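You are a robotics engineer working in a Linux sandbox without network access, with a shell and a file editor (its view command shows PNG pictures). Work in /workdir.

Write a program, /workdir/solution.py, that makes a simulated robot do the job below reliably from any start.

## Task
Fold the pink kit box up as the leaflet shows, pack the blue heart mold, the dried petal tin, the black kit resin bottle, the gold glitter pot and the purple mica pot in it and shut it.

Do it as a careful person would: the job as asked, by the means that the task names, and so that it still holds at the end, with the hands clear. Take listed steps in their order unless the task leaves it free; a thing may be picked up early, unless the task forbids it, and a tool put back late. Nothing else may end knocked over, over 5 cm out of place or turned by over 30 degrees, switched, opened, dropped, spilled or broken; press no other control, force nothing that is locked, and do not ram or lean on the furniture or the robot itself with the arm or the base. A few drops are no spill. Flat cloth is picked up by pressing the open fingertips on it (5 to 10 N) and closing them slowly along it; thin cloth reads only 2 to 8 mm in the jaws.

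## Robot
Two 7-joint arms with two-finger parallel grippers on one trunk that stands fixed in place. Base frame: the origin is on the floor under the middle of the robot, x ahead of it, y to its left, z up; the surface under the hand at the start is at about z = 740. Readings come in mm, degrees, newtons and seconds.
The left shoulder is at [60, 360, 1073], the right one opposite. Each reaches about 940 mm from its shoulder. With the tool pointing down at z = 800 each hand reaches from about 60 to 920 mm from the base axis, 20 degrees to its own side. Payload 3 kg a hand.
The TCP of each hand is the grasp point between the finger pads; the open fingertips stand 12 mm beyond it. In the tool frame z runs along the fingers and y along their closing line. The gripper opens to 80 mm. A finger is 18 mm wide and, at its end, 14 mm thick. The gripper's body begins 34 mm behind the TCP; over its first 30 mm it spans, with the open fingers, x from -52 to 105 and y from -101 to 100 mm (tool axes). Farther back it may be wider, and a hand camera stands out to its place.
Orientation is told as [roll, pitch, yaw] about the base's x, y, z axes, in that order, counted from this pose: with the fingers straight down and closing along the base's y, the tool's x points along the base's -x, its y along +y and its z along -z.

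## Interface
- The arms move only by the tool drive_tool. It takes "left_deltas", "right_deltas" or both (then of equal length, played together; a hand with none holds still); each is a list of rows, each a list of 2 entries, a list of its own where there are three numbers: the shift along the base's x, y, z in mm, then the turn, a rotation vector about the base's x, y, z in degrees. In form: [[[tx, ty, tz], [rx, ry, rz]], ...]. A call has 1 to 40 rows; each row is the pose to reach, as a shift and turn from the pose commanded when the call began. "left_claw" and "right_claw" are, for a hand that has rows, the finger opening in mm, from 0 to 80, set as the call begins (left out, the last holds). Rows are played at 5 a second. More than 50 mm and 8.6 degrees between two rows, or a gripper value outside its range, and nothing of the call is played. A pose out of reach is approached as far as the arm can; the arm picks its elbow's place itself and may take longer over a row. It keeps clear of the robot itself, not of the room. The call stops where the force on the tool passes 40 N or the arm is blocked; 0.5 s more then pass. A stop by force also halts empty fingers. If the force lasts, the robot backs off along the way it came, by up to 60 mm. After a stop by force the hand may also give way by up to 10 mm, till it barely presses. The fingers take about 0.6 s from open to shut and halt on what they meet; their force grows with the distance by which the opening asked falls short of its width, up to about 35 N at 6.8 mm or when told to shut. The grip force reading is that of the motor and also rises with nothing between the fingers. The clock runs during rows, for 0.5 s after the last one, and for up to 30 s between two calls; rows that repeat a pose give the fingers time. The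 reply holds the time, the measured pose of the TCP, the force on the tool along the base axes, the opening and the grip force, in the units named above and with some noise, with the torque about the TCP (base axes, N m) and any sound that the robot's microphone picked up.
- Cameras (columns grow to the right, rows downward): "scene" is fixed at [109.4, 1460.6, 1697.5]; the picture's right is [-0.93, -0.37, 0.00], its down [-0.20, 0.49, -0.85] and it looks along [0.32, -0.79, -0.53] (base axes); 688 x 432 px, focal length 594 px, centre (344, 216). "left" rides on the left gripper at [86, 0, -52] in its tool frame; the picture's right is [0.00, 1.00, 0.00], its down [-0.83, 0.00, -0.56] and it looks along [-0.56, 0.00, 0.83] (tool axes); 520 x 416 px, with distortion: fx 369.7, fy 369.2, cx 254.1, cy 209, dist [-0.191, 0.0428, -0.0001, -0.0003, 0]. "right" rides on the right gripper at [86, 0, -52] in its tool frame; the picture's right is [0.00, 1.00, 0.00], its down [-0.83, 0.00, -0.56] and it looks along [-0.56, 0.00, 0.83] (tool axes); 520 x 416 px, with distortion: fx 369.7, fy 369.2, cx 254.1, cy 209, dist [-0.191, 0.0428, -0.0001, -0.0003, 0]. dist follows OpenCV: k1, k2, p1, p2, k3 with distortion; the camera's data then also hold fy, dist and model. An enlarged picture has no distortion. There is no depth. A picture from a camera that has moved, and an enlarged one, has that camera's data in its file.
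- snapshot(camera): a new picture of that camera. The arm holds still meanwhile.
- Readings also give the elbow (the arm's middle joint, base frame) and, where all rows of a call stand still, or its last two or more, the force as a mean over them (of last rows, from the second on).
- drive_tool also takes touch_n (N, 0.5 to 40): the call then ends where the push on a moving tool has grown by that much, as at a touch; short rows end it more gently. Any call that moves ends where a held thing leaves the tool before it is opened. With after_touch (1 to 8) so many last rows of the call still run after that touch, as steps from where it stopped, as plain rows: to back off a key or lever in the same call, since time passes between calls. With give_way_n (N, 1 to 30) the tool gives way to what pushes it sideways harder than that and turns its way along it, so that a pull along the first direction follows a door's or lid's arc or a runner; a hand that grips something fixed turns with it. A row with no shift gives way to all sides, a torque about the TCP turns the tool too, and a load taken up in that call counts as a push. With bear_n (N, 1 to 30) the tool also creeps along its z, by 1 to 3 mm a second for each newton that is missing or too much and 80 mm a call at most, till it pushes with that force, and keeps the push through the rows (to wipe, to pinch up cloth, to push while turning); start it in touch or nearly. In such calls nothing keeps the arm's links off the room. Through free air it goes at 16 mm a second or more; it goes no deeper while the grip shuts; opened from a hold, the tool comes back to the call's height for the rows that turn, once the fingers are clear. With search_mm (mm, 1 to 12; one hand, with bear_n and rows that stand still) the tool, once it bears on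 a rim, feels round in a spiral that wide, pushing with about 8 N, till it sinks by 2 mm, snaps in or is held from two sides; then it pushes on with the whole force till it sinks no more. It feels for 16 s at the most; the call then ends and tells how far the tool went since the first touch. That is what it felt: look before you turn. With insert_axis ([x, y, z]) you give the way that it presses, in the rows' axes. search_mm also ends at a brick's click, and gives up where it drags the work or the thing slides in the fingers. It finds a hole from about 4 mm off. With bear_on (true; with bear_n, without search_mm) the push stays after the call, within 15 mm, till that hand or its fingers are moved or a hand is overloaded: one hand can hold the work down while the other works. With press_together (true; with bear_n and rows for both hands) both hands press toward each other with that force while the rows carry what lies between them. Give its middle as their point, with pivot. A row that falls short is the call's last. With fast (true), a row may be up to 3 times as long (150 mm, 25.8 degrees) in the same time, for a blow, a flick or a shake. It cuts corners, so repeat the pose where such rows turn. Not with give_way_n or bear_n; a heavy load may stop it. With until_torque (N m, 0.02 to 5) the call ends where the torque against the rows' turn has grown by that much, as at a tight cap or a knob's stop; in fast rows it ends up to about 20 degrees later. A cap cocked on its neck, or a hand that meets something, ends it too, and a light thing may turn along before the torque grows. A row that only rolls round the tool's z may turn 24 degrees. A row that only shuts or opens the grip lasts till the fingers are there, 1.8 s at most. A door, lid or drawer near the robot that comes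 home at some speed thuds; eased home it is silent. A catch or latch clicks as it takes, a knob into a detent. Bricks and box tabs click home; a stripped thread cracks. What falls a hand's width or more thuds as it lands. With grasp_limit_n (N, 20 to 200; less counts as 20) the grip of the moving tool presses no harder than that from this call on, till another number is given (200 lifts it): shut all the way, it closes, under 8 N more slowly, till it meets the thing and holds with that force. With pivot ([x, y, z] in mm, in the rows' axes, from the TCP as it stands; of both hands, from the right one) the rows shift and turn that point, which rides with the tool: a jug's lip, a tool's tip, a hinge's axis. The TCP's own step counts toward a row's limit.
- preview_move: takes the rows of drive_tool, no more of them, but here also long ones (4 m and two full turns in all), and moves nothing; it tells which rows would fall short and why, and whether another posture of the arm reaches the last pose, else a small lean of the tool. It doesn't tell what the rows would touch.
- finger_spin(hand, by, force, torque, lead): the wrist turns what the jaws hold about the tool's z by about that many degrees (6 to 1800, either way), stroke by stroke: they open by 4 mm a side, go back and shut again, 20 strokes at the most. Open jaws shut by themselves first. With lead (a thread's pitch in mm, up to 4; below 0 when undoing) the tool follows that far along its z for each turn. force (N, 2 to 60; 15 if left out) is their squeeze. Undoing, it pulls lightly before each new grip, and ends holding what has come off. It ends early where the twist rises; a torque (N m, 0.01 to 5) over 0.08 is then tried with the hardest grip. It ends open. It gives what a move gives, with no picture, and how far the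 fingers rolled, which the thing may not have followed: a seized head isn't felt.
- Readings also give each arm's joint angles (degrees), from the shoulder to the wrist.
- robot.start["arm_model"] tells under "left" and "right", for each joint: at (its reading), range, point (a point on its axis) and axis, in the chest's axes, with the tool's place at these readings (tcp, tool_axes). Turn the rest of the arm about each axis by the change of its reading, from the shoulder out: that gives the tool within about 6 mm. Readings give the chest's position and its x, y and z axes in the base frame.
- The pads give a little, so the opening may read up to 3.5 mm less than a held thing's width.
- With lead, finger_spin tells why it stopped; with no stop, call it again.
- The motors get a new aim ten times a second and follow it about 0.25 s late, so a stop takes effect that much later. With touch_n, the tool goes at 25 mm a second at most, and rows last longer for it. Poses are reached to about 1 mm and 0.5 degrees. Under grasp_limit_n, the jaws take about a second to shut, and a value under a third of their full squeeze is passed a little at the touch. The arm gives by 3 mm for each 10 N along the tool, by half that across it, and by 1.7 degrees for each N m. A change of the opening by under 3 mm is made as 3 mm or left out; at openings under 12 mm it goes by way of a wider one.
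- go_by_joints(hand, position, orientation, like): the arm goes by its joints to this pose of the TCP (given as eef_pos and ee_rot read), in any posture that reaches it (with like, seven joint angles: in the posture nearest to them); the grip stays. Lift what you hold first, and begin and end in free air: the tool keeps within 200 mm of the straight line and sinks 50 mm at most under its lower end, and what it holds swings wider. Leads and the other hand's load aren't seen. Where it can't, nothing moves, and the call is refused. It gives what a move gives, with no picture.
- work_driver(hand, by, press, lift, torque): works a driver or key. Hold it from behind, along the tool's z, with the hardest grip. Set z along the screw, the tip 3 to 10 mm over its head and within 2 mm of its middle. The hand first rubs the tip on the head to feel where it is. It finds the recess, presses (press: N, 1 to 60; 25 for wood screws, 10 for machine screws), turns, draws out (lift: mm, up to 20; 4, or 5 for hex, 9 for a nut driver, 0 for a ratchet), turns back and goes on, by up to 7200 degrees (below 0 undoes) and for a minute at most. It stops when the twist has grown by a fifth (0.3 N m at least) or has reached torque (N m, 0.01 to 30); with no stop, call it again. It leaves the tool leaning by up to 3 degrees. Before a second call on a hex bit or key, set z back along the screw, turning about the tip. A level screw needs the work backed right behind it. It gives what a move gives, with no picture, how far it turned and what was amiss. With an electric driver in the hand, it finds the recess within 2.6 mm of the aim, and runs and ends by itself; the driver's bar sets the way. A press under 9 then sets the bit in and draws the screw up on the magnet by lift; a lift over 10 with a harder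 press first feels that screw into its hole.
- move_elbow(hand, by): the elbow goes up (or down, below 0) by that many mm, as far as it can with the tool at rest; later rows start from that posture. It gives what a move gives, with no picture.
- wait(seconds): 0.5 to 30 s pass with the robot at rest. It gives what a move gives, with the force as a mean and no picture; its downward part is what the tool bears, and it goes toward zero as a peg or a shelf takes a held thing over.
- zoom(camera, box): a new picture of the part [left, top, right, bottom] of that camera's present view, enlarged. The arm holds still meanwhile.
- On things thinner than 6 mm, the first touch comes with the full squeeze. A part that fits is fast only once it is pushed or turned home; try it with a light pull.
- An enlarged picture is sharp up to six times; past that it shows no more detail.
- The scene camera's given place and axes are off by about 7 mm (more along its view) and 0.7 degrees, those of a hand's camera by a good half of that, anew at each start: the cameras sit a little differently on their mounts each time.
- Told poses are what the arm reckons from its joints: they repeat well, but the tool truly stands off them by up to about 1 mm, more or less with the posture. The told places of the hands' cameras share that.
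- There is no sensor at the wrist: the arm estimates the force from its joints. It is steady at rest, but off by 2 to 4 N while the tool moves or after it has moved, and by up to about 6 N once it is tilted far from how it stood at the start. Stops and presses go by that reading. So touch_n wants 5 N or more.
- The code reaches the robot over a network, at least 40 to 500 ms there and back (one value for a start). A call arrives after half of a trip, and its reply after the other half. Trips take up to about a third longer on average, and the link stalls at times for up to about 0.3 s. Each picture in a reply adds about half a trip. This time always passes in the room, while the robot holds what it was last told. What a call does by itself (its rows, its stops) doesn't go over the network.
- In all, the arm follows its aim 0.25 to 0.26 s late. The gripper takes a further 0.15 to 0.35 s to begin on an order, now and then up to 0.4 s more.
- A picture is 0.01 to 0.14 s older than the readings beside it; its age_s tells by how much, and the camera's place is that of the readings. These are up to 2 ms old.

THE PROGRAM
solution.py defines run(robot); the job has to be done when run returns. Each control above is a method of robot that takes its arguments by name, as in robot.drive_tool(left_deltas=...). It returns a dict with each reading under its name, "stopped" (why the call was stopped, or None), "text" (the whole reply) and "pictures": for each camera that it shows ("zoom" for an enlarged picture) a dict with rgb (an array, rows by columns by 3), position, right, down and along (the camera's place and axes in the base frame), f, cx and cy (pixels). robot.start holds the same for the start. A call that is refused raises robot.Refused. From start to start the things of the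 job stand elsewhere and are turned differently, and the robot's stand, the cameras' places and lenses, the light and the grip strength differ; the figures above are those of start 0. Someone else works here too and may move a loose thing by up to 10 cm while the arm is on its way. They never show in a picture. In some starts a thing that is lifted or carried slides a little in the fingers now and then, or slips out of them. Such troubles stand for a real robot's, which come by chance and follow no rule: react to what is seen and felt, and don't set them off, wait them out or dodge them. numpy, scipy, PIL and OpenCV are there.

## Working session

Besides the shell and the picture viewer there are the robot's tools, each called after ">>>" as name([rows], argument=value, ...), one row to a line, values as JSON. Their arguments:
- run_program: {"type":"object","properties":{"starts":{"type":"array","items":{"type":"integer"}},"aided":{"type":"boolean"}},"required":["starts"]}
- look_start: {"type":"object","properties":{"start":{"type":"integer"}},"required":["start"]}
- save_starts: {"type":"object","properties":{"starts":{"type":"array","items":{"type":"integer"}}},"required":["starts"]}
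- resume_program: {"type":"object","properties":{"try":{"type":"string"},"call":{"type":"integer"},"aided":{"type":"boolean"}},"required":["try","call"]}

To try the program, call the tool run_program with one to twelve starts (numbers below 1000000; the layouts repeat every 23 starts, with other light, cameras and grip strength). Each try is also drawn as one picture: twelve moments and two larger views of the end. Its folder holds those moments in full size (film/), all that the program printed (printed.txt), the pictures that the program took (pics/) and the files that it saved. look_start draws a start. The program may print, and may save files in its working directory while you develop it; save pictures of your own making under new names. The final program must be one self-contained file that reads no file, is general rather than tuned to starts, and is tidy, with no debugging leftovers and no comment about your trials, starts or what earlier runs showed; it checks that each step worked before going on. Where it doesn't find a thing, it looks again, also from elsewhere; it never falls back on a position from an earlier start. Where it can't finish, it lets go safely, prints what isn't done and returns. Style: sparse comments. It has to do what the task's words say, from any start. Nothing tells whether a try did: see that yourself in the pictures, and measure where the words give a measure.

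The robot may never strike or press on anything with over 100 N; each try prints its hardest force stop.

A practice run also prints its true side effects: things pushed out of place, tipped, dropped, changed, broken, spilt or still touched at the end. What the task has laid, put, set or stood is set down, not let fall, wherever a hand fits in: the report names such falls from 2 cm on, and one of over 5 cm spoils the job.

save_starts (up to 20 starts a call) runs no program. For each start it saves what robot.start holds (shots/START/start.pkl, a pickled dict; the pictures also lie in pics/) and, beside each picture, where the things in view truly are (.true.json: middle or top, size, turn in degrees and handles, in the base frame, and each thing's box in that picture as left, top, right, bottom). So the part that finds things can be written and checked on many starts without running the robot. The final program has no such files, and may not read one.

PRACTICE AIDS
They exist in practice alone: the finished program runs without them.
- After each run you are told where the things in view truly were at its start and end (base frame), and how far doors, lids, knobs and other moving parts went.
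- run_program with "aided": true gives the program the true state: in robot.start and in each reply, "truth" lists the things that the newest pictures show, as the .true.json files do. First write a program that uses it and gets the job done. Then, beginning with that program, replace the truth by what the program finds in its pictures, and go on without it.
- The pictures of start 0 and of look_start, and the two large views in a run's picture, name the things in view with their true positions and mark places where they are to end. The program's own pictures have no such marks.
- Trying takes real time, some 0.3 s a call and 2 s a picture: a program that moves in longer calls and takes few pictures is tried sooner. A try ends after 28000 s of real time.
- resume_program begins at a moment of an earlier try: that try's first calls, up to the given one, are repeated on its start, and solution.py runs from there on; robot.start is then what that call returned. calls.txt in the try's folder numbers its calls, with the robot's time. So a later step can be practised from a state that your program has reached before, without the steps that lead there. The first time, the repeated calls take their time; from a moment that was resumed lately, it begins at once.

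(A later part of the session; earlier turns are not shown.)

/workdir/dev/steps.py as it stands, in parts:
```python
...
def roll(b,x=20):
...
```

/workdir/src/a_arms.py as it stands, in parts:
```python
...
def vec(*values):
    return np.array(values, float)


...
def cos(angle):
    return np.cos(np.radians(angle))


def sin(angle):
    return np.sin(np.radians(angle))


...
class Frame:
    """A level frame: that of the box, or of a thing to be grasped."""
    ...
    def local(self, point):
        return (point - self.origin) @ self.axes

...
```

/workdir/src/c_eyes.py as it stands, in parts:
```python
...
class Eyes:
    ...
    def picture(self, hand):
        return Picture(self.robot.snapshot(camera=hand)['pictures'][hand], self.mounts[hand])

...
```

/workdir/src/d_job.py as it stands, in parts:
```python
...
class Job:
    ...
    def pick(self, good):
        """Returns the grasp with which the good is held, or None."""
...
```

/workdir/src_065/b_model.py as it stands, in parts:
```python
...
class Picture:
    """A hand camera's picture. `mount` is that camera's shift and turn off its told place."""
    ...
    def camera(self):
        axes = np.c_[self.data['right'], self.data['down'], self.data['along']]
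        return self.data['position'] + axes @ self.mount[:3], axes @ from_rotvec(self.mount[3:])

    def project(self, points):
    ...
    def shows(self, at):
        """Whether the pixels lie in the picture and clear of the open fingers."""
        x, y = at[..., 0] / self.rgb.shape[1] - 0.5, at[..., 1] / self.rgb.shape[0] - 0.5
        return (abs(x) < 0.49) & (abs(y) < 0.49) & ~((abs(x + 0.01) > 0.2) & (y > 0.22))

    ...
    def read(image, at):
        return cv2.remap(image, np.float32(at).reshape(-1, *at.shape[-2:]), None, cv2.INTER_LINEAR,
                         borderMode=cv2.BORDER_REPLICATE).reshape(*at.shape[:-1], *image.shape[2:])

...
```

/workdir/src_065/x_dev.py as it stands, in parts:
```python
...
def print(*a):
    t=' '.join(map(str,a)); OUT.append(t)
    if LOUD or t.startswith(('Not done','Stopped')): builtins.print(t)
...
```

```bash
cd /workdir; rm -rf src_066; cp -r src src_066
cat > src/c_goods.py <<'E'


def rectangle(length, width, middle=0):
    return middle + vec(1, -1, -1, 1) * length / 2 + 1j * vec(1, 1, -1, -1) * width / 2


def circle(radius):
    return radius * np.exp(2j * np.pi * np.arange(20) / 20)


class Shape:
    """A good as it lies. Its x runs along its length and the fingers close along its y. `marks` are outlines
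    at the given height, as complex corners, each with a weight: above 0 where the inside is brighter, below 0
    where it is darker, 0 where it may be either."""

    def __init__(self, size, *marks, is_round=False):
        self.length, self.width, self.height = size
        self.is_round, self.marks = is_round, []
        for corners, weight in marks:
            for a, b in zip(corners, np.roll(corners, -1)):
                count = max(1, int(abs(b - a) / 4))
                self.marks += [(a + (b - a) * (k + 0.5) / count, 1j * (b - a) / abs(b - a), weight) for k in range(count)]

    def grasp_turns(self):
        return range(0, 360, 15 if self.is_round else 90 if self.length == self.width else 180)


class Place(Frame):
    """The frame under the middle of a good that lies in that shape."""

    def __init__(self, origin, yaw, shape):
        super().__init__(origin, yaw)
        self.shape = shape

    def rim(self):
        x, y = self.shape.length / 2, self.shape.width / 2
        if self.shape.is_round:
            return np.array([self.point(x * cos(a), y * sin(a)) for a in range(0, 360, 30)])
        return np.array([self.point(x * i, y * j) for i in (-1, 0, 1) for j in (-1, 0, 1)])

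    def distance(self, points):
        radius = self.shape.width / 2 if self.shape.is_round else 3
        over = abs(self.local(points)[..., :2]) - vec(self.shape.length, self.shape.width) / 2 + radius
        return np.linalg.norm(np.maximum(over, 0), axis=-1) + np.minimum(over.max(-1), 0) - radius


# `slot` is a good's x, y and yaw in the box; `shapes` show it upright, on its back and on its side.
Good = namedtuple('Good', 'name slot colour shapes')
HEART = np.array([6, 10.5 + 5j, 9.5 + 12j, 3 + 16j, -5 + 13j, -18, -5 - 13j, 3 - 16j, 9.5 - 12j, 10.5 - 5j])
CAP = rectangle(19, 14.5, 24), 1
POT = (Shape((40, 40, 22), (rectangle(13, 27), 2), (circle(18.9), 0), is_round=True),
       Shape((40, 40, 20), (circle(19), 0), is_round=True),
       Shape((40, 22, 26), (rectangle(39, 22), 0), (rectangle(39, 6, 8j), -1)))
GOODS = [
    Good('blue heart mold', (33, -31, 90), None,
         (Shape((48, 48, 18), (rectangle(47, 47), 1.5), (HEART, 0)),
          Shape((48, 48, 18), (rectangle(47, 47), 1)),
          Shape((48, 18, 47), (rectangle(47, 17.5), 1)))),
    Good('dried petal tin', (32, 38, 90), None,
         (Shape((62, 40, 18), (rectangle(25, 29), 0), (rectangle(61, 39.5), 0)),
          Shape((62, 40, 17), (rectangle(61, 39.5), 0)),
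          Shape((62, 18, 39), (rectangle(61, 18), 0)))),
    Good('black kit resin bottle', (-35, 3, 0), None,
         (Shape((72, 30, 20), (rectangle(32, 22, -8.5), 1), CAP),
          Shape((72, 30, 17), (rectangle(52, 30, -10), -1), CAP),
          Shape((72, 20, 24), (rectangle(52, 21, -10), -1), CAP))),
    Good('gold glitter pot', (-36, 48, 90), 'gold', POT),
    Good('purple mica pot', (-36, -42, 90), 'purple', POT)]
TWIN = {GOODS[3]: GOODS[4], GOODS[4]: GOODS[3]}


def match(picture, shape, centre, reach, cell, yaws):
    """Scores the shape's marks at the spots round `centre`, level with it: spots, best yaws, scores."""
    count, margin = int(reach / cell), int(42 / cell)
    line = np.arange(-count - margin, count + margin + 1) * cell
    spots = centre + np.stack(np.meshgrid(line, line, [0]), -1)[:, :, 0]
    at = picture.project(spots)
    light = np.log(picture.read(cv2.GaussianBlur(picture.rgb, (0, 0), 0.2 + cell / 3), at) + 20)
    down, across = np.gradient(cv2.GaussianBlur(light, (0, 0), 0.8 / cell), cell, axis=(0, 1))
    slopes = ((across + 1j * down) * picture.shows(at)[..., None]).astype(np.complex64)
    bluer = 1.7 * slopes[..., 2] - 0.7 * slopes[..., 0]
    slope = bluer / np.sqrt(abs(bluer) ** 2 + 0.03 ** 2)
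    either = (slopes ** 2).mean(2) / ((abs(slopes) ** 2).mean(2) + 0.02 ** 2)
    size = 2 * count + 1
    scores = np.zeros((len(yaws), size, size), np.float32)
    for score, spin in zip(scores, np.exp(1j * np.radians(yaws))):
        for point, inward, weight in shape.marks:
            i, j = margin + round((point * spin).imag / cell), margin + round((point * spin).real / cell)
            way = np.conj(inward * spin)
            image, factor = (slope, way * weight) if weight else (either, way ** 2)
            score += (image[i:i + size, j:j + size] * complex(factor)).real
    total = sum(abs(weight) or 1 for _, _, weight in shape.marks)
    return spots[margin:-margin, margin:-margin], yaws[scores.argmax(0)], scores.max(0) / total


def candidates(picture, shape, centre, reach):
    """The best matches of the shape within reach of `centre`, taken to stand level with it: scores and places."""
    spots, yaws, scores = match(picture, shape, centre + Z * shape.height, reach, 2, np.arange(0, 360, 6))
    for _ in range(5):
        best = np.unravel_index(scores.argmax(), scores.shape)
        near, turned, fine = match(picture, shape, spots[best], 3, 0.5, yaws[best] + np.arange(-6, 7))
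        k = np.unravel_index(fine.argmax(), fine.shape)
        yield fine[k], Place(near[k] - Z * shape.height, turned[k], shape)
        scores[np.linalg.norm(spots - spots[best], axis=-1) < 14] = 0


def side_colour(picture, good, foot):
    """From -1 to 1, whether an upright pot's side shows the good's own colour or the other pot's."""
    toward = picture.camera()[0] - foot
    angles = np.degrees(np.arctan2(toward[1], toward[0])) + np.arange(-50, 51, 10)
    side = [foot + vec(18 * cos(a), 18 * sin(a), height) for a in angles for height in (2, 6, 10)]
    red, green, blue = picture.read(picture.rgb, picture.project(np.array(side))).T + 5
    share = np.mean((blue < 0.5 * green) & (red < 1.7 * green)) - np.mean((blue > 1.35 * green) & (blue > red))
    return np.clip(3 * share * (1 if good.colour == 'gold' else -1), -1, 1)


def spot_goods(picture, centre, reach, goods, tumbled):
    """The score and place of each of the goods that the picture shows. Those in `tumbled` may lie any way up."""
    sightings = []
    for good in goods:
        for shape in good.shapes[:3 if good in tumbled else 1]:
            upright = shape is good.shapes[0]
            for score, place in candidates(picture, shape, centre, reach):
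                if upright and good.colour:
                    colour = side_colour(picture, good, place.origin)
                    score -= 0.25 - 0.2 * (colour if TWIN[good] in goods else abs(colour))
                sightings.append((upright, score, good, place))
    found = {}
    for _, score, good, place in sorted(sightings, key=lambda sighting: sighting[:2], reverse=True):
        if score > 0.62 and good not in found and all(p.distance(place.origin) > 8 for _, p in found.values()):
            found[good] = score, place
    return found
E
cat > dev/tumb.py <<'E'
"""scores of tumbled shapes on logged pictures"""
import sys,pickle,numpy as np,cv2
exec(open('/workdir/src/a_arms.py').read()+open('/workdir/src/b_model.py').read()+open('/workdir/src/c_goods.py').read())
np.set_printoptions(suppress=True,precision=2,linewidth=200)
def load(e):
    p=dict(e['pic']); p['rgb']=cv2.imdecode(p['rgb'],1); return Picture(p,e['mount'])
if __name__=='__main__':
  for run in sys.argv[1:]:
    for e in pickle.load(open(f'/workdir/runs/{run}/log.pkl','rb')):
        P=None
        for g in GOODS:
            t=e['truth'].get(g.name)
            if not t or t['tilt']<20 or e['fresh'][g.name]<e['call']: continue
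            P=P or load(e); c=vec(*t['centre']); k=1 if t['tilt']>150 else 2
            level=min((740,748,743),key=lambda z:abs(z-(c[2]-{1:g.shapes[0].height,2:g.shapes[0].width}[k]/2)))
            if abs(level-(c[2]-{1:g.shapes[0].height,2:g.shapes[0].width}[k]/2))>3 or not P.shows(P.project(c)): continue
            dist=np.linalg.norm(P.camera()[0]-c); ang=np.degrees(np.arccos((P.camera()[0]-c)[2]/dist))
            if ang>48: continue
            w=[]
            for i,s in enumerate(g.shapes):
                sc,pl=next(candidates(P,s,vec(c[0],c[1],level),24))
                w.append(('*' if i==k else ' ')+f'{sc:.2f}/{np.linalg.norm(pl.origin[:2]-c[:2]):4.1f}')
            print(run[:3],e['call'],f'{g.name.split()[-2]:8}',k,f'd{dist:.0f} a{ang:2.0f}',*w)
E
python3 dev/tumb.py 067_start16 068_start86 069_start46 066_start82 | sort -k3,4 -s | awk '{print}' | head -150
```

```text
067 354 glitter  1 d337 a18  0.53/11.7 *0.99/ 0.7  0.45/13.3
067 356 glitter  1 d341 a16  0.48/11.3 *0.99/ 1.6  0.45/11.4
067 358 glitter  1 d179 a27  0.39/11.0 *0.98/ 1.0  0.46/13.5
067 360 glitter  1 d136 a36  0.44/12.7 *0.98/ 0.5  0.39/12.1
067 371 glitter  1 d333 a17  0.55/ 8.1 *0.99/ 0.5  0.50/10.9
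067 382 glitter  1 d410 a41  0.52/13.2 *0.98/ 1.1  0.42/20.8
067 384 glitter  1 d383 a33  0.56/13.5 *0.99/ 0.5  0.45/15.0
067 400 glitter  1 d410 a41  0.49/12.4 *0.98/ 1.0  0.44/19.7
067 402 glitter  1 d384 a34  0.56/10.6 *0.99/ 0.5  0.42/17.7
067 417 glitter  1 d333 a17  0.53/10.0 *0.99/ 0.5  0.46/11.9
067 419 glitter  1 d388 a35  0.56/11.7 *0.98/ 1.0  0.45/14.8
067 421 glitter  1 d334 a17  0.59/ 8.6 *0.99/ 0.5  0.47/11.7
068 357 glitter  1 d350 a20  0.58/ 7.6 *0.99/ 0.5  0.49/12.4
068 368 glitter  1 d429 a42  0.52/11.0 *0.97/ 0.7  0.50/34.3
068 370 glitter  1 d408 a36  0.54/11.0 *0.98/ 0.7  0.45/16.8
068 385 glitter  1 d429 a42  0.54/11.7 *0.97/ 0.7  0.48/34.7
068 387 glitter  1 d401 a35  0.55/13.8 *0.98/ 0.7  0.46/17.2
068 402 glitter  1 d350 a20  0.54/ 7.8 *0.99/ 1.0  0.47/11.9
068 404 glitter  1 d407 a36  0.55/11.0 *0.98/ 0.7  0.50/14.6
068 406 glitter  1 d344 a17  0.56/ 7.6 *0.99/ 1.6  0.46/12.4
069 368 glitter  1 d352 a19  0.51/10.7 *0.98/ 1.0  0.46/12.0
069 370 glitter  1 d352 a16  0.47/11.2 *0.99/ 1.0  0.43/13.8
069 372 glitter  1 d192 a27  0.45/ 1.6 *0.98/ 0.7  0.45/13.9
069 374 glitter  1 d149 a36  0.41/14.9 *0.97/ 0.5  0.45/16.7
067 336 glitter  2 d333 a21  0.66/ 6.5  0.57/ 6.5 *0.60/ 7.9
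067 338 glitter  2 d332 a17  0.70/ 8.3  0.68/ 2.1 *0.55/ 8.7
067 340 glitter  2 d171 a28  0.65/ 8.1  0.51/ 9.8 *0.58/ 6.5
067 342 glitter  2 d129 a38  0.46/13.8  0.44/10.0 *0.53/10.5
069 350 glitter  2 d342 a19  0.72/ 6.1  0.56/ 3.5 *0.56/ 7.4
069 352 glitter  2 d344 a16  0.58/ 2.8  0.69/ 2.2 *0.55/ 7.8
069 354 glitter  2 d182 a29  0.64/ 5.0  0.56/12.2 *0.52/ 3.8
069 356 glitter  2 d142 a38  0.44/ 8.1  0.50/10.6 *0.50/ 7.5
069 230 heart    2 d337 a19  0.30/19.8  0.39/19.8 *0.88/ 2.1
069 232 heart    2 d340 a17  0.34/20.7  0.41/20.9 *0.92/ 2.5
069 234 heart    2 d179 a29  0.36/35.0  0.47/30.9 *0.93/ 1.0
069 236 heart    2 d138 a39  0.43/31.5  0.48/31.5 *0.91/ 0.5
069 247 heart    2 d369 a31  0.69/ 8.0  0.86/ 6.5 *0.94/ 2.9
069 261 heart    2 d407 a39  0.50/ 7.9  0.64/ 9.6 *0.90/ 2.5
069 278 heart    2 d405 a38  0.48/ 7.2  0.63/ 9.6 *0.88/ 2.7
069 293 heart    2 d370 a31  0.65/ 7.5  0.85/ 7.5 *0.93/ 2.5
069 306 heart    2 d409 a39  0.50/ 6.2  0.64/ 9.2 *0.90/ 3.0
069 324 heart    2 d408 a39  0.52/ 7.0  0.63/ 9.6 *0.89/ 3.0
069 339 heart    2 d369 a30  0.71/ 7.5  0.86/ 7.0 *0.93/ 2.1
069 352 heart    2 d408 a39  0.50/ 7.1  0.65/ 6.1 *0.79/ 4.3
069 370 heart    2 d406 a39  0.50/ 5.5  0.62/ 5.0 *0.75/ 4.3
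069 385 heart    2 d369 a30  0.69/ 7.0  0.86/ 7.0 *0.93/ 1.8
069 398 heart    2 d419 a40  0.40/ 7.2  0.49/ 6.3 *0.61/27.0
069 415 heart    2 d408 a39  0.51/ 6.5  0.63/ 8.5 *0.89/ 3.0
069 430 heart    2 d369 a30  0.71/ 7.5  0.85/ 7.0 *0.93/ 2.1
069 432 heart    2 d410 a39  0.53/ 7.3  0.63/ 6.1 *0.76/ 3.9
069 434 heart    2 d330 a15  0.54/13.2  0.66/13.2 *0.92/ 1.5
067 400 mica     1 d338 a19  0.48/10.3 *0.98/ 0.5  0.50/13.7
067 402 mica     1 d341 a16  0.46/12.1 *0.99/ 1.0  0.48/13.8
067 404 mica     1 d178 a27  0.50/13.1 *0.99/ 1.1  0.46/15.8
067 406 mica     1 d136 a36  0.51/16.8 *0.98/ 0.7  0.48/20.7
067 417 mica     1 d323 a 8  0.50/ 9.9 *0.99/ 0.5  0.47/13.5
067 419 mica     1 d366 a29  0.51/14.5 *0.99/ 0.7  0.46/21.7
068 402 mica     1 d332 a 8  0.48/11.3 *0.99/ 1.5  0.45/12.5
068 404 mica     1 d376 a29  0.50/15.3 *0.98/ 1.1  0.46/19.2
066 254 mica     1 d306 a30  0.45/ 8.6 *0.77/ 0.7  0.59/32.6
066 256 mica     1 d431 a37  0.54/16.1 *0.98/ 2.0  0.48/10.4
066 258 mica     1 d394 a29  0.45/14.9 *0.59/ 2.2  0.52/19.2
066 260 mica     1 d351 a11  0.48/11.9 *0.54/ 4.5  0.47/13.8
066 262 mica     1 d376 a24  0.50/11.3 *0.98/ 1.1  0.56/ 9.9
066 264 mica     1 d367 a20  0.52/11.4 *0.98/ 1.8  0.49/26.1
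066 266 mica     1 d305 a30  0.46/ 8.6 *0.77/ 1.1  0.57/32.9
066 268 mica     1 d394 a29  0.44/14.7 *0.58/ 2.7  0.52/19.5
066 270 mica     1 d350 a11  0.47/12.0 *0.56/ 3.2  0.49/13.8
066 272 mica     1 d375 a24  0.51/10.7 *0.98/ 1.0  0.56/10.0
066 274 mica     1 d367 a20  0.51/11.9 *0.99/ 1.8  0.50/ 9.4
066 276 mica     1 d431 a37  0.54/16.1 *0.98/ 2.5  0.50/ 9.5
066 278 mica     1 d306 a30  0.50/ 2.8 *0.75/ 0.0  0.56/32.6
066 280 mica     1 d339 a11  0.49/11.5 *0.92/ 2.0  0.53/22.5
066 282 mica     1 d376 a24  0.52/11.3 *0.98/ 1.6  0.55/ 9.9
066 284 mica     1 d367 a20  0.52/12.8 *0.99/ 2.1  0.49/ 9.6
066 286 mica     1 d430 a37  0.54/16.8 *0.98/ 2.5  0.50/ 8.9
066 288 mica     1 d395 a29  0.48/16.0 *0.59/ 2.5  0.52/18.4
066 290 mica     1 d306 a30  0.47/ 8.1 *0.78/ 0.0  0.57/33.3
066 292 mica     1 d376 a24  0.51/11.1 *0.99/ 1.1  0.55/ 9.6
066 294 mica     1 d368 a20  0.52/11.9 *0.98/ 2.2  0.51/ 9.2
066 296 mica     1 d431 a37  0.55/16.1 *0.98/ 2.0  0.48/ 8.7
066 298 mica     1 d394 a29  0.46/16.8 *0.58/ 3.2  0.55/19.0
066 300 mica     1 d351 a12  0.48/11.5 *0.56/ 3.0  0.49/14.1
066 302 mica     1 d306 a30  0.46/ 8.4 *0.77/ 0.7  0.57/32.9
066 304 mica     1 d367 a21  0.50/12.8 *0.99/ 1.6  0.50/ 9.2
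066 306 mica     1 d431 a37  0.52/19.6 *0.98/ 2.7  0.49/ 9.3
066 308 mica     1 d394 a29  0.46/18.5 *0.59/ 3.2  0.53/18.4
066 310 mica     1 d350 a11  0.49/12.5 *0.58/ 3.0  0.53/15.0
066 312 mica     1 d376 a23  0.51/11.0 *0.99/ 1.5  0.55/ 9.6
066 314 mica     1 d305 a30  0.49/ 8.0 *0.79/ 0.5  0.57/32.9
066 316 mica     1 d430 a37  0.54/16.1 *0.98/ 1.6  0.52/ 8.7
066 318 mica     1 d394 a29  0.45/15.7 *0.59/ 2.2  0.53/18.9
066 320 mica     1 d351 a11  0.49/13.0 *0.55/ 4.5  0.54/14.1
066 322 mica     1 d376 a24  0.50/11.0 *0.99/ 1.1  0.56/ 9.9
066 324 mica     1 d367 a20  0.50/13.0 *0.98/ 1.8  0.52/ 9.6
066 326 mica     1 d305 a30  0.46/ 8.5 *0.76/ 0.7  0.57/32.9
066 329 mica     1 d330 a27  0.52/10.9 *0.98/ 0.7  0.57/13.1
066 347 mica     1 d401 a31  0.53/12.4 *0.98/ 1.1  0.51/14.9
067 382 mica     2 d329 a19  0.69/ 9.2  0.62/ 6.7 *0.72/ 8.7
067 384 mica     2 d332 a17  0.67/10.0  0.72/ 1.8 *0.61/10.0
067 386 mica     2 d170 a28  0.68/ 9.6  0.53/13.2 *0.81/ 0.5
067 388 mica     2 d129 a38  0.68/11.6  0.52/12.4 *0.83/ 5.7
069 413 mica     2 d341 a19  0.72/ 7.5  0.57/ 5.1 *0.80/ 1.0
069 415 mica     2 d344 a16  0.75/ 8.2  0.66/ 6.7 *0.71/ 2.2
069 417 mica     2 d183 a29  0.65/ 9.2  0.56/12.0 *0.84/ 1.5
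069 419 mica     2 d141 a38  0.61/10.9  0.46/21.0 *0.83/ 5.0
069 430 mica     2 d338 a17  0.73/ 4.7  0.63/ 2.7 *0.76/ 1.5
069 432 mica     2 d390 a34  0.62/ 8.0  0.67/ 7.6 *0.65/15.8
069 434 mica     2 d336 a16  0.68/ 1.0  0.64/ 8.4 *0.61/ 7.3
067 262 petal    1 d340 a19  0.63/ 5.4 *0.88/ 4.9  0.47/ 7.1
067 264 petal    1 d343 a16  0.64/ 1.1 *0.80/ 1.1  0.47/16.3
067 266 petal    1 d180 a26  0.61/ 2.5 *0.79/ 1.8  0.41/17.6
067 268 petal    1 d138 a35  0.61/ 1.4 *0.80/ 1.5  0.42/27.1
067 279 petal    1 d326 a10  0.65/ 2.2 *0.93/ 1.8  0.64/22.4
067 290 petal    1 d360 a29  0.66/ 1.8 *0.91/ 1.1  0.44/24.8
067 292 petal    1 d346 a22  0.67/ 1.1 *0.85/ 0.5  0.44/21.4
067 308 petal    1 d360 a29  0.65/ 1.8 *0.90/ 1.1  0.44/24.5
067 310 petal    1 d345 a21  0.65/ 0.5 *0.83/ 0.7  0.43/19.1
067 325 petal    1 d327 a 9  0.62/ 2.2 *0.88/ 1.6  0.64/22.8
067 336 petal    1 d360 a29  0.67/ 2.2 *0.89/ 1.6  0.44/25.4
067 338 petal    1 d340 a19  0.65/ 3.0 *0.86/ 0.7  0.50/21.6
067 354 petal    1 d360 a29  0.66/ 2.2 *0.88/ 1.6  0.43/18.4
067 356 petal    1 d345 a21  0.67/ 1.1 *0.86/ 1.1  0.48/22.0
067 371 petal    1 d326 a10  0.61/ 2.7 *0.89/ 1.8  0.65/22.0
067 382 petal    1 d360 a29  0.67/ 1.8 *0.91/ 1.1  0.45/25.4
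067 384 petal    1 d344 a21  0.68/ 0.5 *0.85/ 0.5  0.47/20.9
067 400 petal    1 d359 a29  0.67/ 1.8 *0.90/ 1.8  0.43/23.8
067 402 petal    1 d345 a21  0.67/ 0.5 *0.83/ 0.5  0.46/21.4
067 417 petal    1 d326 a10  0.65/ 2.2 *0.91/ 2.1  0.66/22.4
067 419 petal    1 d347 a22  0.67/ 0.7 *0.87/ 0.7  0.45/20.7
067 421 petal    1 d328 a11  0.47/15.0 *0.56/ 2.1  0.42/26.7
068 247 petal    1 d349 a18  0.57/ 2.5 *0.82/ 3.0  0.46/ 7.6
068 249 petal    1 d351 a15  0.67/ 0.0 *0.84/ 0.5  0.50/32.2
068 251 petal    1 d190 a26  0.65/ 0.5 *0.82/ 0.5  0.40/17.1
068 253 petal    1 d147 a34  0.59/ 2.0 *0.78/ 2.5  0.44/25.9
068 265 petal    1 d374 a25  0.66/ 3.4 *0.87/ 2.9  0.45/22.1
068 276 petal    1 d352 a20  0.51/ 3.5 *0.54/18.1  0.67/11.2
068 278 petal    1 d354 a17  0.46/ 1.1 *0.64/ 0.5  0.62/15.3
068 280 petal    1 d195 a29  0.45/17.7 *0.60/ 6.0  0.79/23.7
068 282 petal    1 d155 a38  0.33/12.2 *0.59/ 1.0  0.85/22.6
068 294 petal    1 d353 a20  0.48/25.0 *0.64/25.9  0.74/11.9
068 296 petal    1 d353 a16  0.45/27.3 *0.59/27.7  0.70/ 8.5
068 298 petal    1 d196 a30  0.53/17.0 *0.69/17.0  0.70/12.7
068 300 petal    1 d155 a39  0.55/10.6 *0.73/ 9.9  0.65/13.6
068 322 petal    1 d352 a20  0.58/ 3.6 *0.78/ 4.0  0.61/11.3
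068 324 petal    1 d355 a17  0.65/ 0.5 *0.75/ 1.5  0.60/ 5.1
068 326 petal    1 d195 a29  0.53/ 1.8 *0.89/ 1.1  0.54/ 3.5
068 328 petal    1 d155 a38  0.47/ 3.0 *0.72/ 2.5  0.79/12.3
068 340 petal    1 d351 a20  0.53/ 3.5 *0.72/ 3.5  0.37/29.6
068 342 petal    1 d353 a16  0.49/ 0.7 *0.64/ 0.7  0.38/31.1
```

```bash
cd /workdir; python3 dev/tumb.py 067_start16 069_start46 | sort -k3,4 -s | grep -E "petal +2|resin" | awk 'NR%2' | head -50
cat > dev/tumbfp.py <<'E'
"""false positives of tumbled shapes in search / box views"""
import sys; sys.path.insert(0,'/workdir/dev')
from tumb import *
res={}
for run in sys.argv[1:]:
    L=[e for e in pickle.load(open(f'/workdir/runs/{run}/log.pkl','rb')) if 'search' in e['where'] or 'look_into' in e['where']]
    if len(L)>9: L=L[:9]+L[9:14]*('82' in run)
    for e in L:
        P=load(e); eye,ax=P.camera(); box='look_into' in e['where']; z=743 if box else 748
        c=eye+ax[:,2]*(z-eye[2])/ax[2,2]
        tr=np.array([e['truth'][g.name]['centre'][:2] for g in GOODS])
        for g in GOODS[:4]:
            for k in 1,2:
                for sc,pl in candidates(P,g.shapes[k],c,90 if box else 200):
                    d=np.linalg.norm(tr-pl.origin[:2],axis=1).min()
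                    if d>34: res.setdefault((g.name,k,box),[]).append((round(float(sc),2),run[4:],e['call'],pl.origin[:2].round().astype(int).tolist(),round(d)))
for k,v in res.items(): print(k,sorted(v,reverse=True)[:3])
E
python3 dev/tumbfp.py 066_start{82,77,78,79,83,32}
```

```text
067 245 petal    2 d331 a20  0.29/14.3  0.44/ 9.3 *0.80/ 1.1
067 249 petal    2 d170 a28  0.29/10.5  0.42/12.2 *0.80/ 1.0
069 259 petal    2 d342 a19  0.30/12.4  0.44/ 7.0 *0.75/ 1.0
069 263 petal    2 d183 a29  0.28/ 9.3  0.40/28.7 *0.84/ 0.0
067 308 resin    1 d338 a19  0.83/ 3.6 *0.86/ 1.6  0.78/ 1.1
067 312 resin    1 d179 a26  0.75/ 2.2 *0.75/ 1.1  0.78/ 4.1
067 325 resin    1 d366 a28  0.56/31.0 *0.78/ 4.2  0.59/ 8.8
067 417 resin    1 d367 a29  0.60/22.5 *0.75/ 3.9  0.58/ 8.9
069 322 resin    1 d351 a19  0.82/ 4.5 *0.87/ 1.1  0.78/ 1.6
069 326 resin    1 d192 a27  0.75/ 0.5 *0.78/ 1.1  0.73/ 5.0
069 339 resin    1 d380 a29  0.57/29.2 *0.75/ 2.9  0.56/ 8.6
069 430 resin    1 d381 a29  0.56/28.6 *0.78/ 2.5  0.56/ 7.1
067 290 resin    2 d334 a19  0.69/ 2.5  0.49/ 4.7 *0.74/ 1.1
067 294 resin    2 d175 a27  0.55/24.4  0.61/ 2.1 *0.67/ 2.9
069 304 resin    2 d345 a18  0.70/ 4.0  0.54/ 5.0 *0.73/ 1.5
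069 308 resin    2 d187 a28  0.53/28.0  0.63/ 3.0 *0.75/ 2.5
('blue heart mold', 2, False) [(0.76, 'start32', 218, [683, -413], 266), (0.73, 'start82', 262, [484, 21], 109), (0.73, 'start32', 183, [502, 39], 223)]
('dried petal tin', 1, False) [(0.67, 'start32', 224, [829, -400], 268), (0.66, 'start82', 268, [658, -4], 60), (0.66, 'start82', 258, [659, -4], 60)]
('dried petal tin', 2, False) [(0.8, 'start32', 183, [520, 54], 229), (0.73, 'start82', 256, [472, -65], 120), (0.73, 'start32', 224, [655, -18], 71)]
('black kit resin bottle', 1, False) [(0.67, 'start32', 183, [520, 6], 185), (0.65, 'start82', 262, [622, 84], 36), (0.65, 'start32', 224, [678, -12], 76)]
('black kit resin bottle', 2, False) [(0.71, 'start32', 183, [522, 7], 185), (0.7, 'start82', 256, [470, -148], 170), (0.69, 'start82', 256, [471, -187], 200)]
('gold glitter pot', 2, False) [(0.71, 'start82', 260, [636, 13], 38), (0.7, 'start32', 183, [529, 5], 181), (0.69, 'start82', 270, [636, 13], 38)]
('blue heart mold', 1, True) [(0.69, 'start32', 237, [558, 138], 46), (0.67, 'start82', 243, [553, 45], 52), (0.66, 'start82', 254, [555, 45], 52)]
('blue heart mold', 2, True) [(0.8, 'start83', 249, [536, 12], 46), (0.8, 'start79', 258, [532, 14], 51), (0.78, 'start82', 254, [528, 15], 67)]
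('dried petal tin', 1, True) [(0.61, 'start32', 250, [695, 23], 66), (0.57, 'start83', 197, [703, 26], 68), (0.55, 'start79', 223, [549, 50], 51)]
('dried petal tin', 2, True) [(0.81, 'start83', 249, [544, 16], 37), (0.8, 'start32', 250, [539, 21], 82), (0.8, 'start32', 237, [539, 21], 82)]
('black kit resin bottle', 1, True) [(0.76, 'start77', 223, [626, 89], 35), (0.75, 'start77', 243, [626, 89], 35), (0.75, 'start77', 236, [626, 89], 35)]
('black kit resin bottle', 2, True) [(0.71, 'start78', 225, [638, 13], 34), (0.7, 'start83', 223, [623, 86], 38), (0.69, 'start83', 249, [623, 86], 38)]
('gold glitter pot', 1, True) [(0.42, 'start32', 196, [688, 13], 64), (0.4, 'start82', 204, [696, 10], 72), (0.4, 'start79', 197, [692, 17], 63)]
('gold glitter pot', 2, True) [(0.72, 'start82', 254, [622, 20], 35), (0.72, 'start78', 238, [625, 15], 35), (0.7, 'start82', 266, [620, 20], 35)]
('blue heart mold', 1, False) [(0.66, 'start82', 270, [633, -37], 52), (0.66, 'start82', 260, [634, -37], 52), (0.62, 'start32', 224, [824, -401], 268)]
('gold glitter pot', 1, False) [(0.5, 'start82', 258, [671, -16], 76), (0.49, 'start82', 268, [671, -16], 75), (0.46, 'start32', 218, [596, -394], 235)]
```

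```bash
cd /workdir; cat > dev/tint.py <<'E'
import sys; sys.path.insert(0,'/workdir/dev')
from tumb import *
import glob
res={}
def tint(P,p):
    v=np.log(np.median(P.read(P.rgb,P.project(np.array([p+vec(x,y,0) for x in(-3,0,3) for y in(-3,0,3)]))),0)+20); return v[0]-v[1],v[2]-v[1],np.exp(v[1])-20
for run in ['067_start16','068_start86','069_start46']+[r[5:] for r in glob.glob('runs/06[456]_*')]:
    L=pickle.load(open(f'/workdir/runs/{run}/log.pkl','rb'))
    if run[:3]<'067': L=[e for e in L if 'search' in e['where']][:1]+[e for e in L if 'look_into' in e['where']][-1:]
    for e in L:
        P=load(e)
        for g in GOODS:
            t=e['truth'].get(g.name)
            if not t or e['fresh'][g.name]<e['call']: continue
            c=vec(*t['centre'])
            if not P.shows(P.project(c)): continue
            if t['tilt']>20: p=c+Z*(9 if t['tilt']>150 else g.shapes[0].width/2); key=g.name+' tumbled'
            elif 'heart' in g.name or 'tin' in g.name: p=Frame(c,t['yaw']).point(0,19 if 'heart' in g.name else 22,9); key=g.name
            else: continue
            res.setdefault(key,[]).append(tint(P,p))
        s=e['state']; B=Frame((*s[:2],740),s[2])
        for key,p in (('floor',B.point(0,-60,3)),('wall',B.point(0,-83,56)),('wall in',B.point(0,-78,30)),('table',vec(560,-270,740))):
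            if P.shows(P.project(p)): res.setdefault(key,[]).append(tint(P,p))
for k,v in sorted(res.items()):
    v=np.array(v); q=np.percentile(v,[2,15,50,85,98],axis=0); print(f'{k:32}',len(v),'r',q[:,0],'b',q[:,1],'G',q[:,2].round())
E
python3 dev/tint.py
```

```text
black kit resin bottle tumbled   44 r [-0.06 -0.04 -0.02 -0.01  0.01] b [0.05 0.07 0.11 0.13 0.14] G [14. 28. 43. 71. 83.]
blue heart mold                  119 r [-0.12 -0.09 -0.07 -0.04  0.01] b [-0.01  0.    0.03  0.05  0.08] G [172. 210. 232. 250. 255.]
blue heart mold tumbled          27 r [-0.16 -0.07 -0.05 -0.03 -0.03] b [0.01 0.04 0.05 0.06 0.13] G [124. 218. 230. 242. 252.]
dried petal tin                  71 r [-0.05 -0.02  0.02  0.07  0.11] b [-0.07 -0.05 -0.    0.04  0.05] G [101. 128. 160. 179. 206.]
dried petal tin tumbled          100 r [-0.07 -0.04 -0.02  0.02  0.39] b [-0.81  0.01  0.04  0.09  0.71] G [ 37. 104. 195. 225. 240.]
floor                            81 r [-0.05  0.05  0.15  0.34  0.38] b [-0.    0.02  0.05  0.08  0.12] G [ 78. 104. 187. 215. 234.]
gold glitter pot tumbled         41 r [-0.02 -0.02  0.07  0.12  0.18] b [-1.   -0.89 -0.73 -0.4  -0.06] G [140. 185. 219. 239. 251.]
purple mica pot tumbled          28 r [0.04 0.26 0.37 0.45 0.47] b [0.15 0.43 0.62 0.74 0.82] G [ 57.  74. 112. 153. 217.]
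table                            156 r [-0.02  0.1   0.17  0.23  0.3 ] b [-0.27 -0.2  -0.15 -0.09  0.07] G [ 75. 101. 124. 151. 216.]
wall                             80 r [0.05 0.09 0.14 0.27 0.4 ] b [-0.    0.01  0.05  0.07  0.1 ] G [130. 146. 190. 215. 235.]
wall in                          80 r [0.24 0.32 0.38 0.49 0.57] b [-0.03  0.01  0.06  0.1   0.14] G [ 62.  69.  90. 117. 145.]
```

```bash
cd /workdir; cp src/c_goods.py dev/c_goods_sides.py; python3 - <<'E'
import re
p='src/c_goods.py'; s=open(p).read()
a=s.index("# `slot` is a good's"); b=s.index("TWIN = ")
s=s[:a]+'''# `slot` is a good's x, y and yaw in the box; `shapes` show it upright and on its back.
Good = namedtuple('Good', 'name slot colour shapes')
HEART = np.array([6, 10.5 + 5j, 9.5 + 12j, 3 + 16j, -5 + 13j, -18, -5 - 13j, 3 - 16j, 9.5 - 12j, 10.5 - 5j])
POT = (Shape((40, 40, 22), (rectangle(13, 27), 2), (circle(18.9), 0), is_round=True),
       Shape((40, 40, 20), (circle(19), 0), is_round=True))
GOODS = [
    Good('blue heart mold', (33, -31, 90), None,
         (Shape((48, 48, 18), (rectangle(47, 47), 1.5), (HEART, 0)), Shape((48, 48, 18), (rectangle(47, 47), 1)))),
    Good('dried petal tin', (32, 38, 90), None,
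         (Shape((62, 40, 18), (rectangle(25, 29), 0), (rectangle(61, 39.5), 0)),
          Shape((62, 40, 17), (rectangle(61, 39.5), 0)))),
    Good('black kit resin bottle', (-35, 3, 0), None,
         (Shape((72, 30, 20), (rectangle(32, 22, -8.5), 1), (rectangle(19, 14.5, 24), 1)),
          Shape((72, 30, 16), (rectangle(52, 30, -10), -1), (rectangle(18, 17, 26), 2)))),
    Good('gold glitter pot', (-36, 48, 90), 'gold', POT),
    Good('purple mica pot', (-36, -42, 90), 'purple', POT)]
'''+s[b:]
a=s.index("def spot_goods")
s=s[:a]+'''def spot_goods(picture, centre, reach, goods, fallen):
    """The score and place of each of the goods that the picture shows. Fallen ones may lie on their backs."""
    sightings = []
    for good in goods:
        for shape in good.shapes[:1 + (good in fallen)]:
            upright = shape is good.shapes[0]
            for score, place in candidates(picture, shape, centre, reach):
                if not upright:
                    score -= 0.08
                elif good.colour:
                    colour = side_colour(picture, good, place.origin)
                    score -= 0.25 - 0.2 * (colour if TWIN[good] in goods else abs(colour))
                sightings.append((upright, score, good, place))
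    found = {}
    for _, score, good, place in sorted(sightings, key=lambda sighting: sighting[:2], reverse=True):
        if score > 0.62 and good not in found and all(p.distance(place.origin) > 8 for _, p in found.values()):
            found[good] = score, place
    return found
'''
open(p,'w').write(s)
E
cat > dev/tb.py <<'E'
import sys; sys.path.insert(0,'/workdir/dev')
from tumb import *
data=[]
for run in '067_start16','069_start46':
    for e in pickle.load(open(f'/workdir/runs/{run}/log.pkl','rb')):
        t=e['truth'].get(GOODS[2].name)
        if t and t['tilt']>20 and e['fresh'][GOODS[2].name]>=e['call'] and t['foot_top_z'][0]<750:
            P=load(e); c=vec(*t['centre'])
            if P.shows(P.project(c)) and (P.camera()[0]-c)[2]/np.linalg.norm(P.camera()[0]-c)>.7: data.append((P,vec(*c[:2],t['foot_top_z'][0]),t['tilt']))
neg=[]
for run in '066_start77','066_start78','066_start83','066_start32':
    for e in [e for e in pickle.load(open(f'/workdir/runs/{run}/log.pkl','rb')) if 'look_into' in e['where'] or 'search' in e['where']][:5]:
        P=load(e); eye,ax=P.camera(); neg.append((P,eye+ax[:,2]*(743-eye[2])/ax[2,2],vec(*e['truth'][GOODS[2].name]['centre']),90 if 'into' in e['where'] else 200))
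for h,body,cap,w in (17,(52,30,-10),(19,14.5,24),1),(16,(52,30,-10),(18,17,26),2),(14,(52,29,-10),(18,17,26),2),(14,(53,29,-9.5),(17,16,26),2),(14,(53,28,-9.5),(17,15,26.5),2),(17,(53,28,-9.5),(17,15,26),2),(17,(52,26,-9.5),(17,15,26),2):
    s=Shape((72,30,h),(rectangle(*body),-1),(rectangle(*cap),w)); r={90:[],180:[]}
    for P,c,t in data:
        sc,pl=next(candidates(P,s,c,24)); r[t].append((sc,np.linalg.norm(pl.origin-c)))
    fp=sorted(sc for P,c,b,R in neg for sc,pl in candidates(P,s,c,R) if np.linalg.norm(pl.origin[:2]-b[:2])>30)[-3:]
    print(h,body,cap,w,'back',np.percentile(np.array(r[180])[:,0],[0,20,50]),np.median(np.array(r[180])[:,1]).round(1),'side',np.percentile(np.array(r[90])[:,0],[0,20,50]),np.median(np.array(r[90])[:,1]).round(1),'fp',np.array(fp))
E
python3 dev/tb.py
```

```text
17 (52, 30, -10) (19, 14.5, 24) 1 back [0.64 0.75 0.76] 2.5 side [0.49 0.54 0.59] 4.5 fp [0.76 0.77 0.78]
16 (52, 30, -10) (18, 17, 26) 2 back [0.76 0.81 0.83] 1.9 side [0.58 0.61 0.66] 5.1 fp [0.79 0.79 0.79]
14 (52, 29, -10) (18, 17, 26) 2 back [0.63 0.65 0.78] 2.1 side [0.57 0.61 0.68] 5.6 fp [0.78 0.79 0.79]
14 (53, 29, -9.5) (17, 16, 26) 2 back [0.65 0.67 0.74] 2.9 side [0.6  0.63 0.69] 5.9 fp [0.79 0.8  0.8 ]
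14 (53, 28, -9.5) (17, 15, 26.5) 2 back [0.65 0.67 0.7 ] 3.2 side [0.57 0.63 0.7 ] 4.3 fp [0.8 0.8 0.8]
17 (53, 28, -9.5) (17, 15, 26) 2 back [0.64 0.68 0.74] 3.2 side [0.6  0.63 0.69] 3.8 fp [0.8  0.81 0.81]
17 (52, 26, -9.5) (17, 15, 26) 2 back [0.65 0.68 0.71] 3.6 side [0.63 0.66 0.73] 3.6 fp [0.78 0.78 0.79]
```

```bash
cd /workdir; cat > dev/tumbfp.py <<'E'
"""false positives of tumbled shapes in search / box views"""
import sys; sys.path.insert(0,'/workdir/dev')
from tumb import *
SH=[(0,Shape((48, 48, 18), (rectangle(47, 47), 1))),(0,Shape((48, 18, 47), (rectangle(47, 17.5), 1))),
(1,Shape((62, 40, 17), (rectangle(61, 39.5), 0))),(1,Shape((62, 18, 39), (rectangle(61, 18), 0))),
(2,Shape((72, 30, 16), (rectangle(52, 30, -10), -1), (rectangle(18, 17, 26), 2))),(2,Shape((72, 20, 24), (rectangle(52, 21, -10), -1), (rectangle(18, 17, 26), 2)))]
def pen(P,pl):
    pts=(pl.rim()-pl.origin)*0.5+pl.origin+Z*pl.shape.height
    r,g,b=P.read(P.rgb,P.project(pts)).T+20
    return np.clip(2*np.percentile(np.log(r/g),70),0,0.4)
res={};pos={}
for run in sys.argv[1:]:
    L=[e for e in pickle.load(open(f'/workdir/runs/{run}/log.pkl','rb')) if 'search' in e['where'] or 'look_into' in e['where']]
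    if len(L)>9: L=L[:9]+L[9:14]*('82' in run)
    for e in L:
        P=load(e); eye,ax=P.camera(); box='look_into' in e['where']; z=743 if box else 748
        c=eye+ax[:,2]*(z-eye[2])/ax[2,2]
        tr=np.array([e['truth'][g.name]['centre'][:2] for g in GOODS])
        for k,(gi,s) in enumerate(SH):
                for sc,pl in candidates(P,s,c,90 if box else 200):
                    d=np.linalg.norm(tr-pl.origin[:2],axis=1).min()
                    if d>28: res.setdefault((k,box),[]).append((round(float(sc-pen(P,pl)),2),run[4:],e['call'],pl.origin[:2].round().astype(int).tolist(),round(d)))
for k,v in sorted(res.items()): print(k,sorted(v,reverse=True)[:3])
for run in '067_start16','068_start86','069_start46':
    for e in pickle.load(open(f'/workdir/runs/{run}/log.pkl','rb')):
        for k,(gi,s) in enumerate(SH):
            t=e['truth'].get(GOODS[gi].name)
            if t and t['tilt']==(180,90)[k%2] and e['fresh'][GOODS[gi].name]>=e['call'] and t['foot_top_z'][0]<750 and not (run[:3]=='068' and gi==1 and e['call']>270):
                P=load(e); c=vec(*t['centre'])
                if P.shows(P.project(c)) and (P.camera()[0]-c)[2]/np.linalg.norm(P.camera()[0]-c)>.7:
                    sc,pl=next(candidates(P,s,vec(*c[:2],t['foot_top_z'][0]),24)); pos.setdefault(k,[]).append(sc-pen(P,pl))
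for k,v in sorted(pos.items()): print(k,len(v),np.percentile(v,[0,20,50,90]))
E
python3 dev/tumbfp.py 066_start{82,77,78,79,83,32,80,46}
```

```text
(0, False) [(0.51, 'start77', 245, [795, -211], 164), (0.49, 'start82', 260, [951, 34], 316), (0.49, 'start79', 184, [597, -70], 33)]
(0, True) [(0.41, 'start32', 237, [558, 138], 46), (0.34, 'start83', 223, [559, 133], 44), (0.33, 'start46', 229, [554, 138], 47)]
(1, False) [(0.66, 'start77', 184, [761, -174], 30), (0.65, 'start80', 184, [755, -173], 28), (0.59, 'start79', 184, [748, -192], 36)]
(1, True) [(0.4, 'start83', 249, [536, 12], 46), (0.4, 'start79', 258, [532, 14], 51), (0.4, 'start46', 255, [526, 16], 51)]
(2, False) [(0.53, 'start83', 184, [786, -163], 40), (0.47, 'start82', 191, [774, -151], 40), (0.47, 'start79', 245, [581, -183], 42)]
(2, True) [(0.21, 'start32', 250, [695, 23], 66), (0.17, 'start83', 197, [703, 26], 68), (0.15, 'start83', 236, [548, 51], 50)]
(3, False) [(0.56, 'start82', 191, [567, -118], 31), (0.53, 'start79', 184, [587, -92], 30), (0.48, 'start83', 184, [759, -233], 33)]
(3, True) [(0.41, 'start83', 249, [544, 16], 37), (0.4, 'start32', 250, [539, 21], 82), (0.4, 'start32', 237, [539, 21], 82)]
(4, False) [(0.47, 'start46', 190, [699, -112], 41), (0.47, 'start46', 190, [682, -113], 33), (0.46, 'start79', 245, [617, -195], 28)]
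(4, True) [(0.47, 'start78', 238, [626, 87], 32), (0.44, 'start46', 255, [625, 93], 32), (0.41, 'start77', 236, [628, 89], 34)]
(5, False) [(0.41, 'start82', 262, [594, 52], 42), (0.39, 'start82', 256, [471, -184], 198), (0.39, 'start77', 245, [616, -230], 34)]
(5, True) [(0.56, 'start78', 264, [622, 83], 38), (0.48, 'start78', 277, [622, 83], 38), (0.44, 'start79', 258, [626, 89], 37)]
1 19 [0.61 0.84 0.9  0.93]
2 49 [0.56 0.82 0.87 0.9 ]
3 12 [0.75 0.79 0.81 0.84]
4 19 [0.73 0.81 0.83 0.89]
5 8 [0.27 0.66 0.73 0.84]
```

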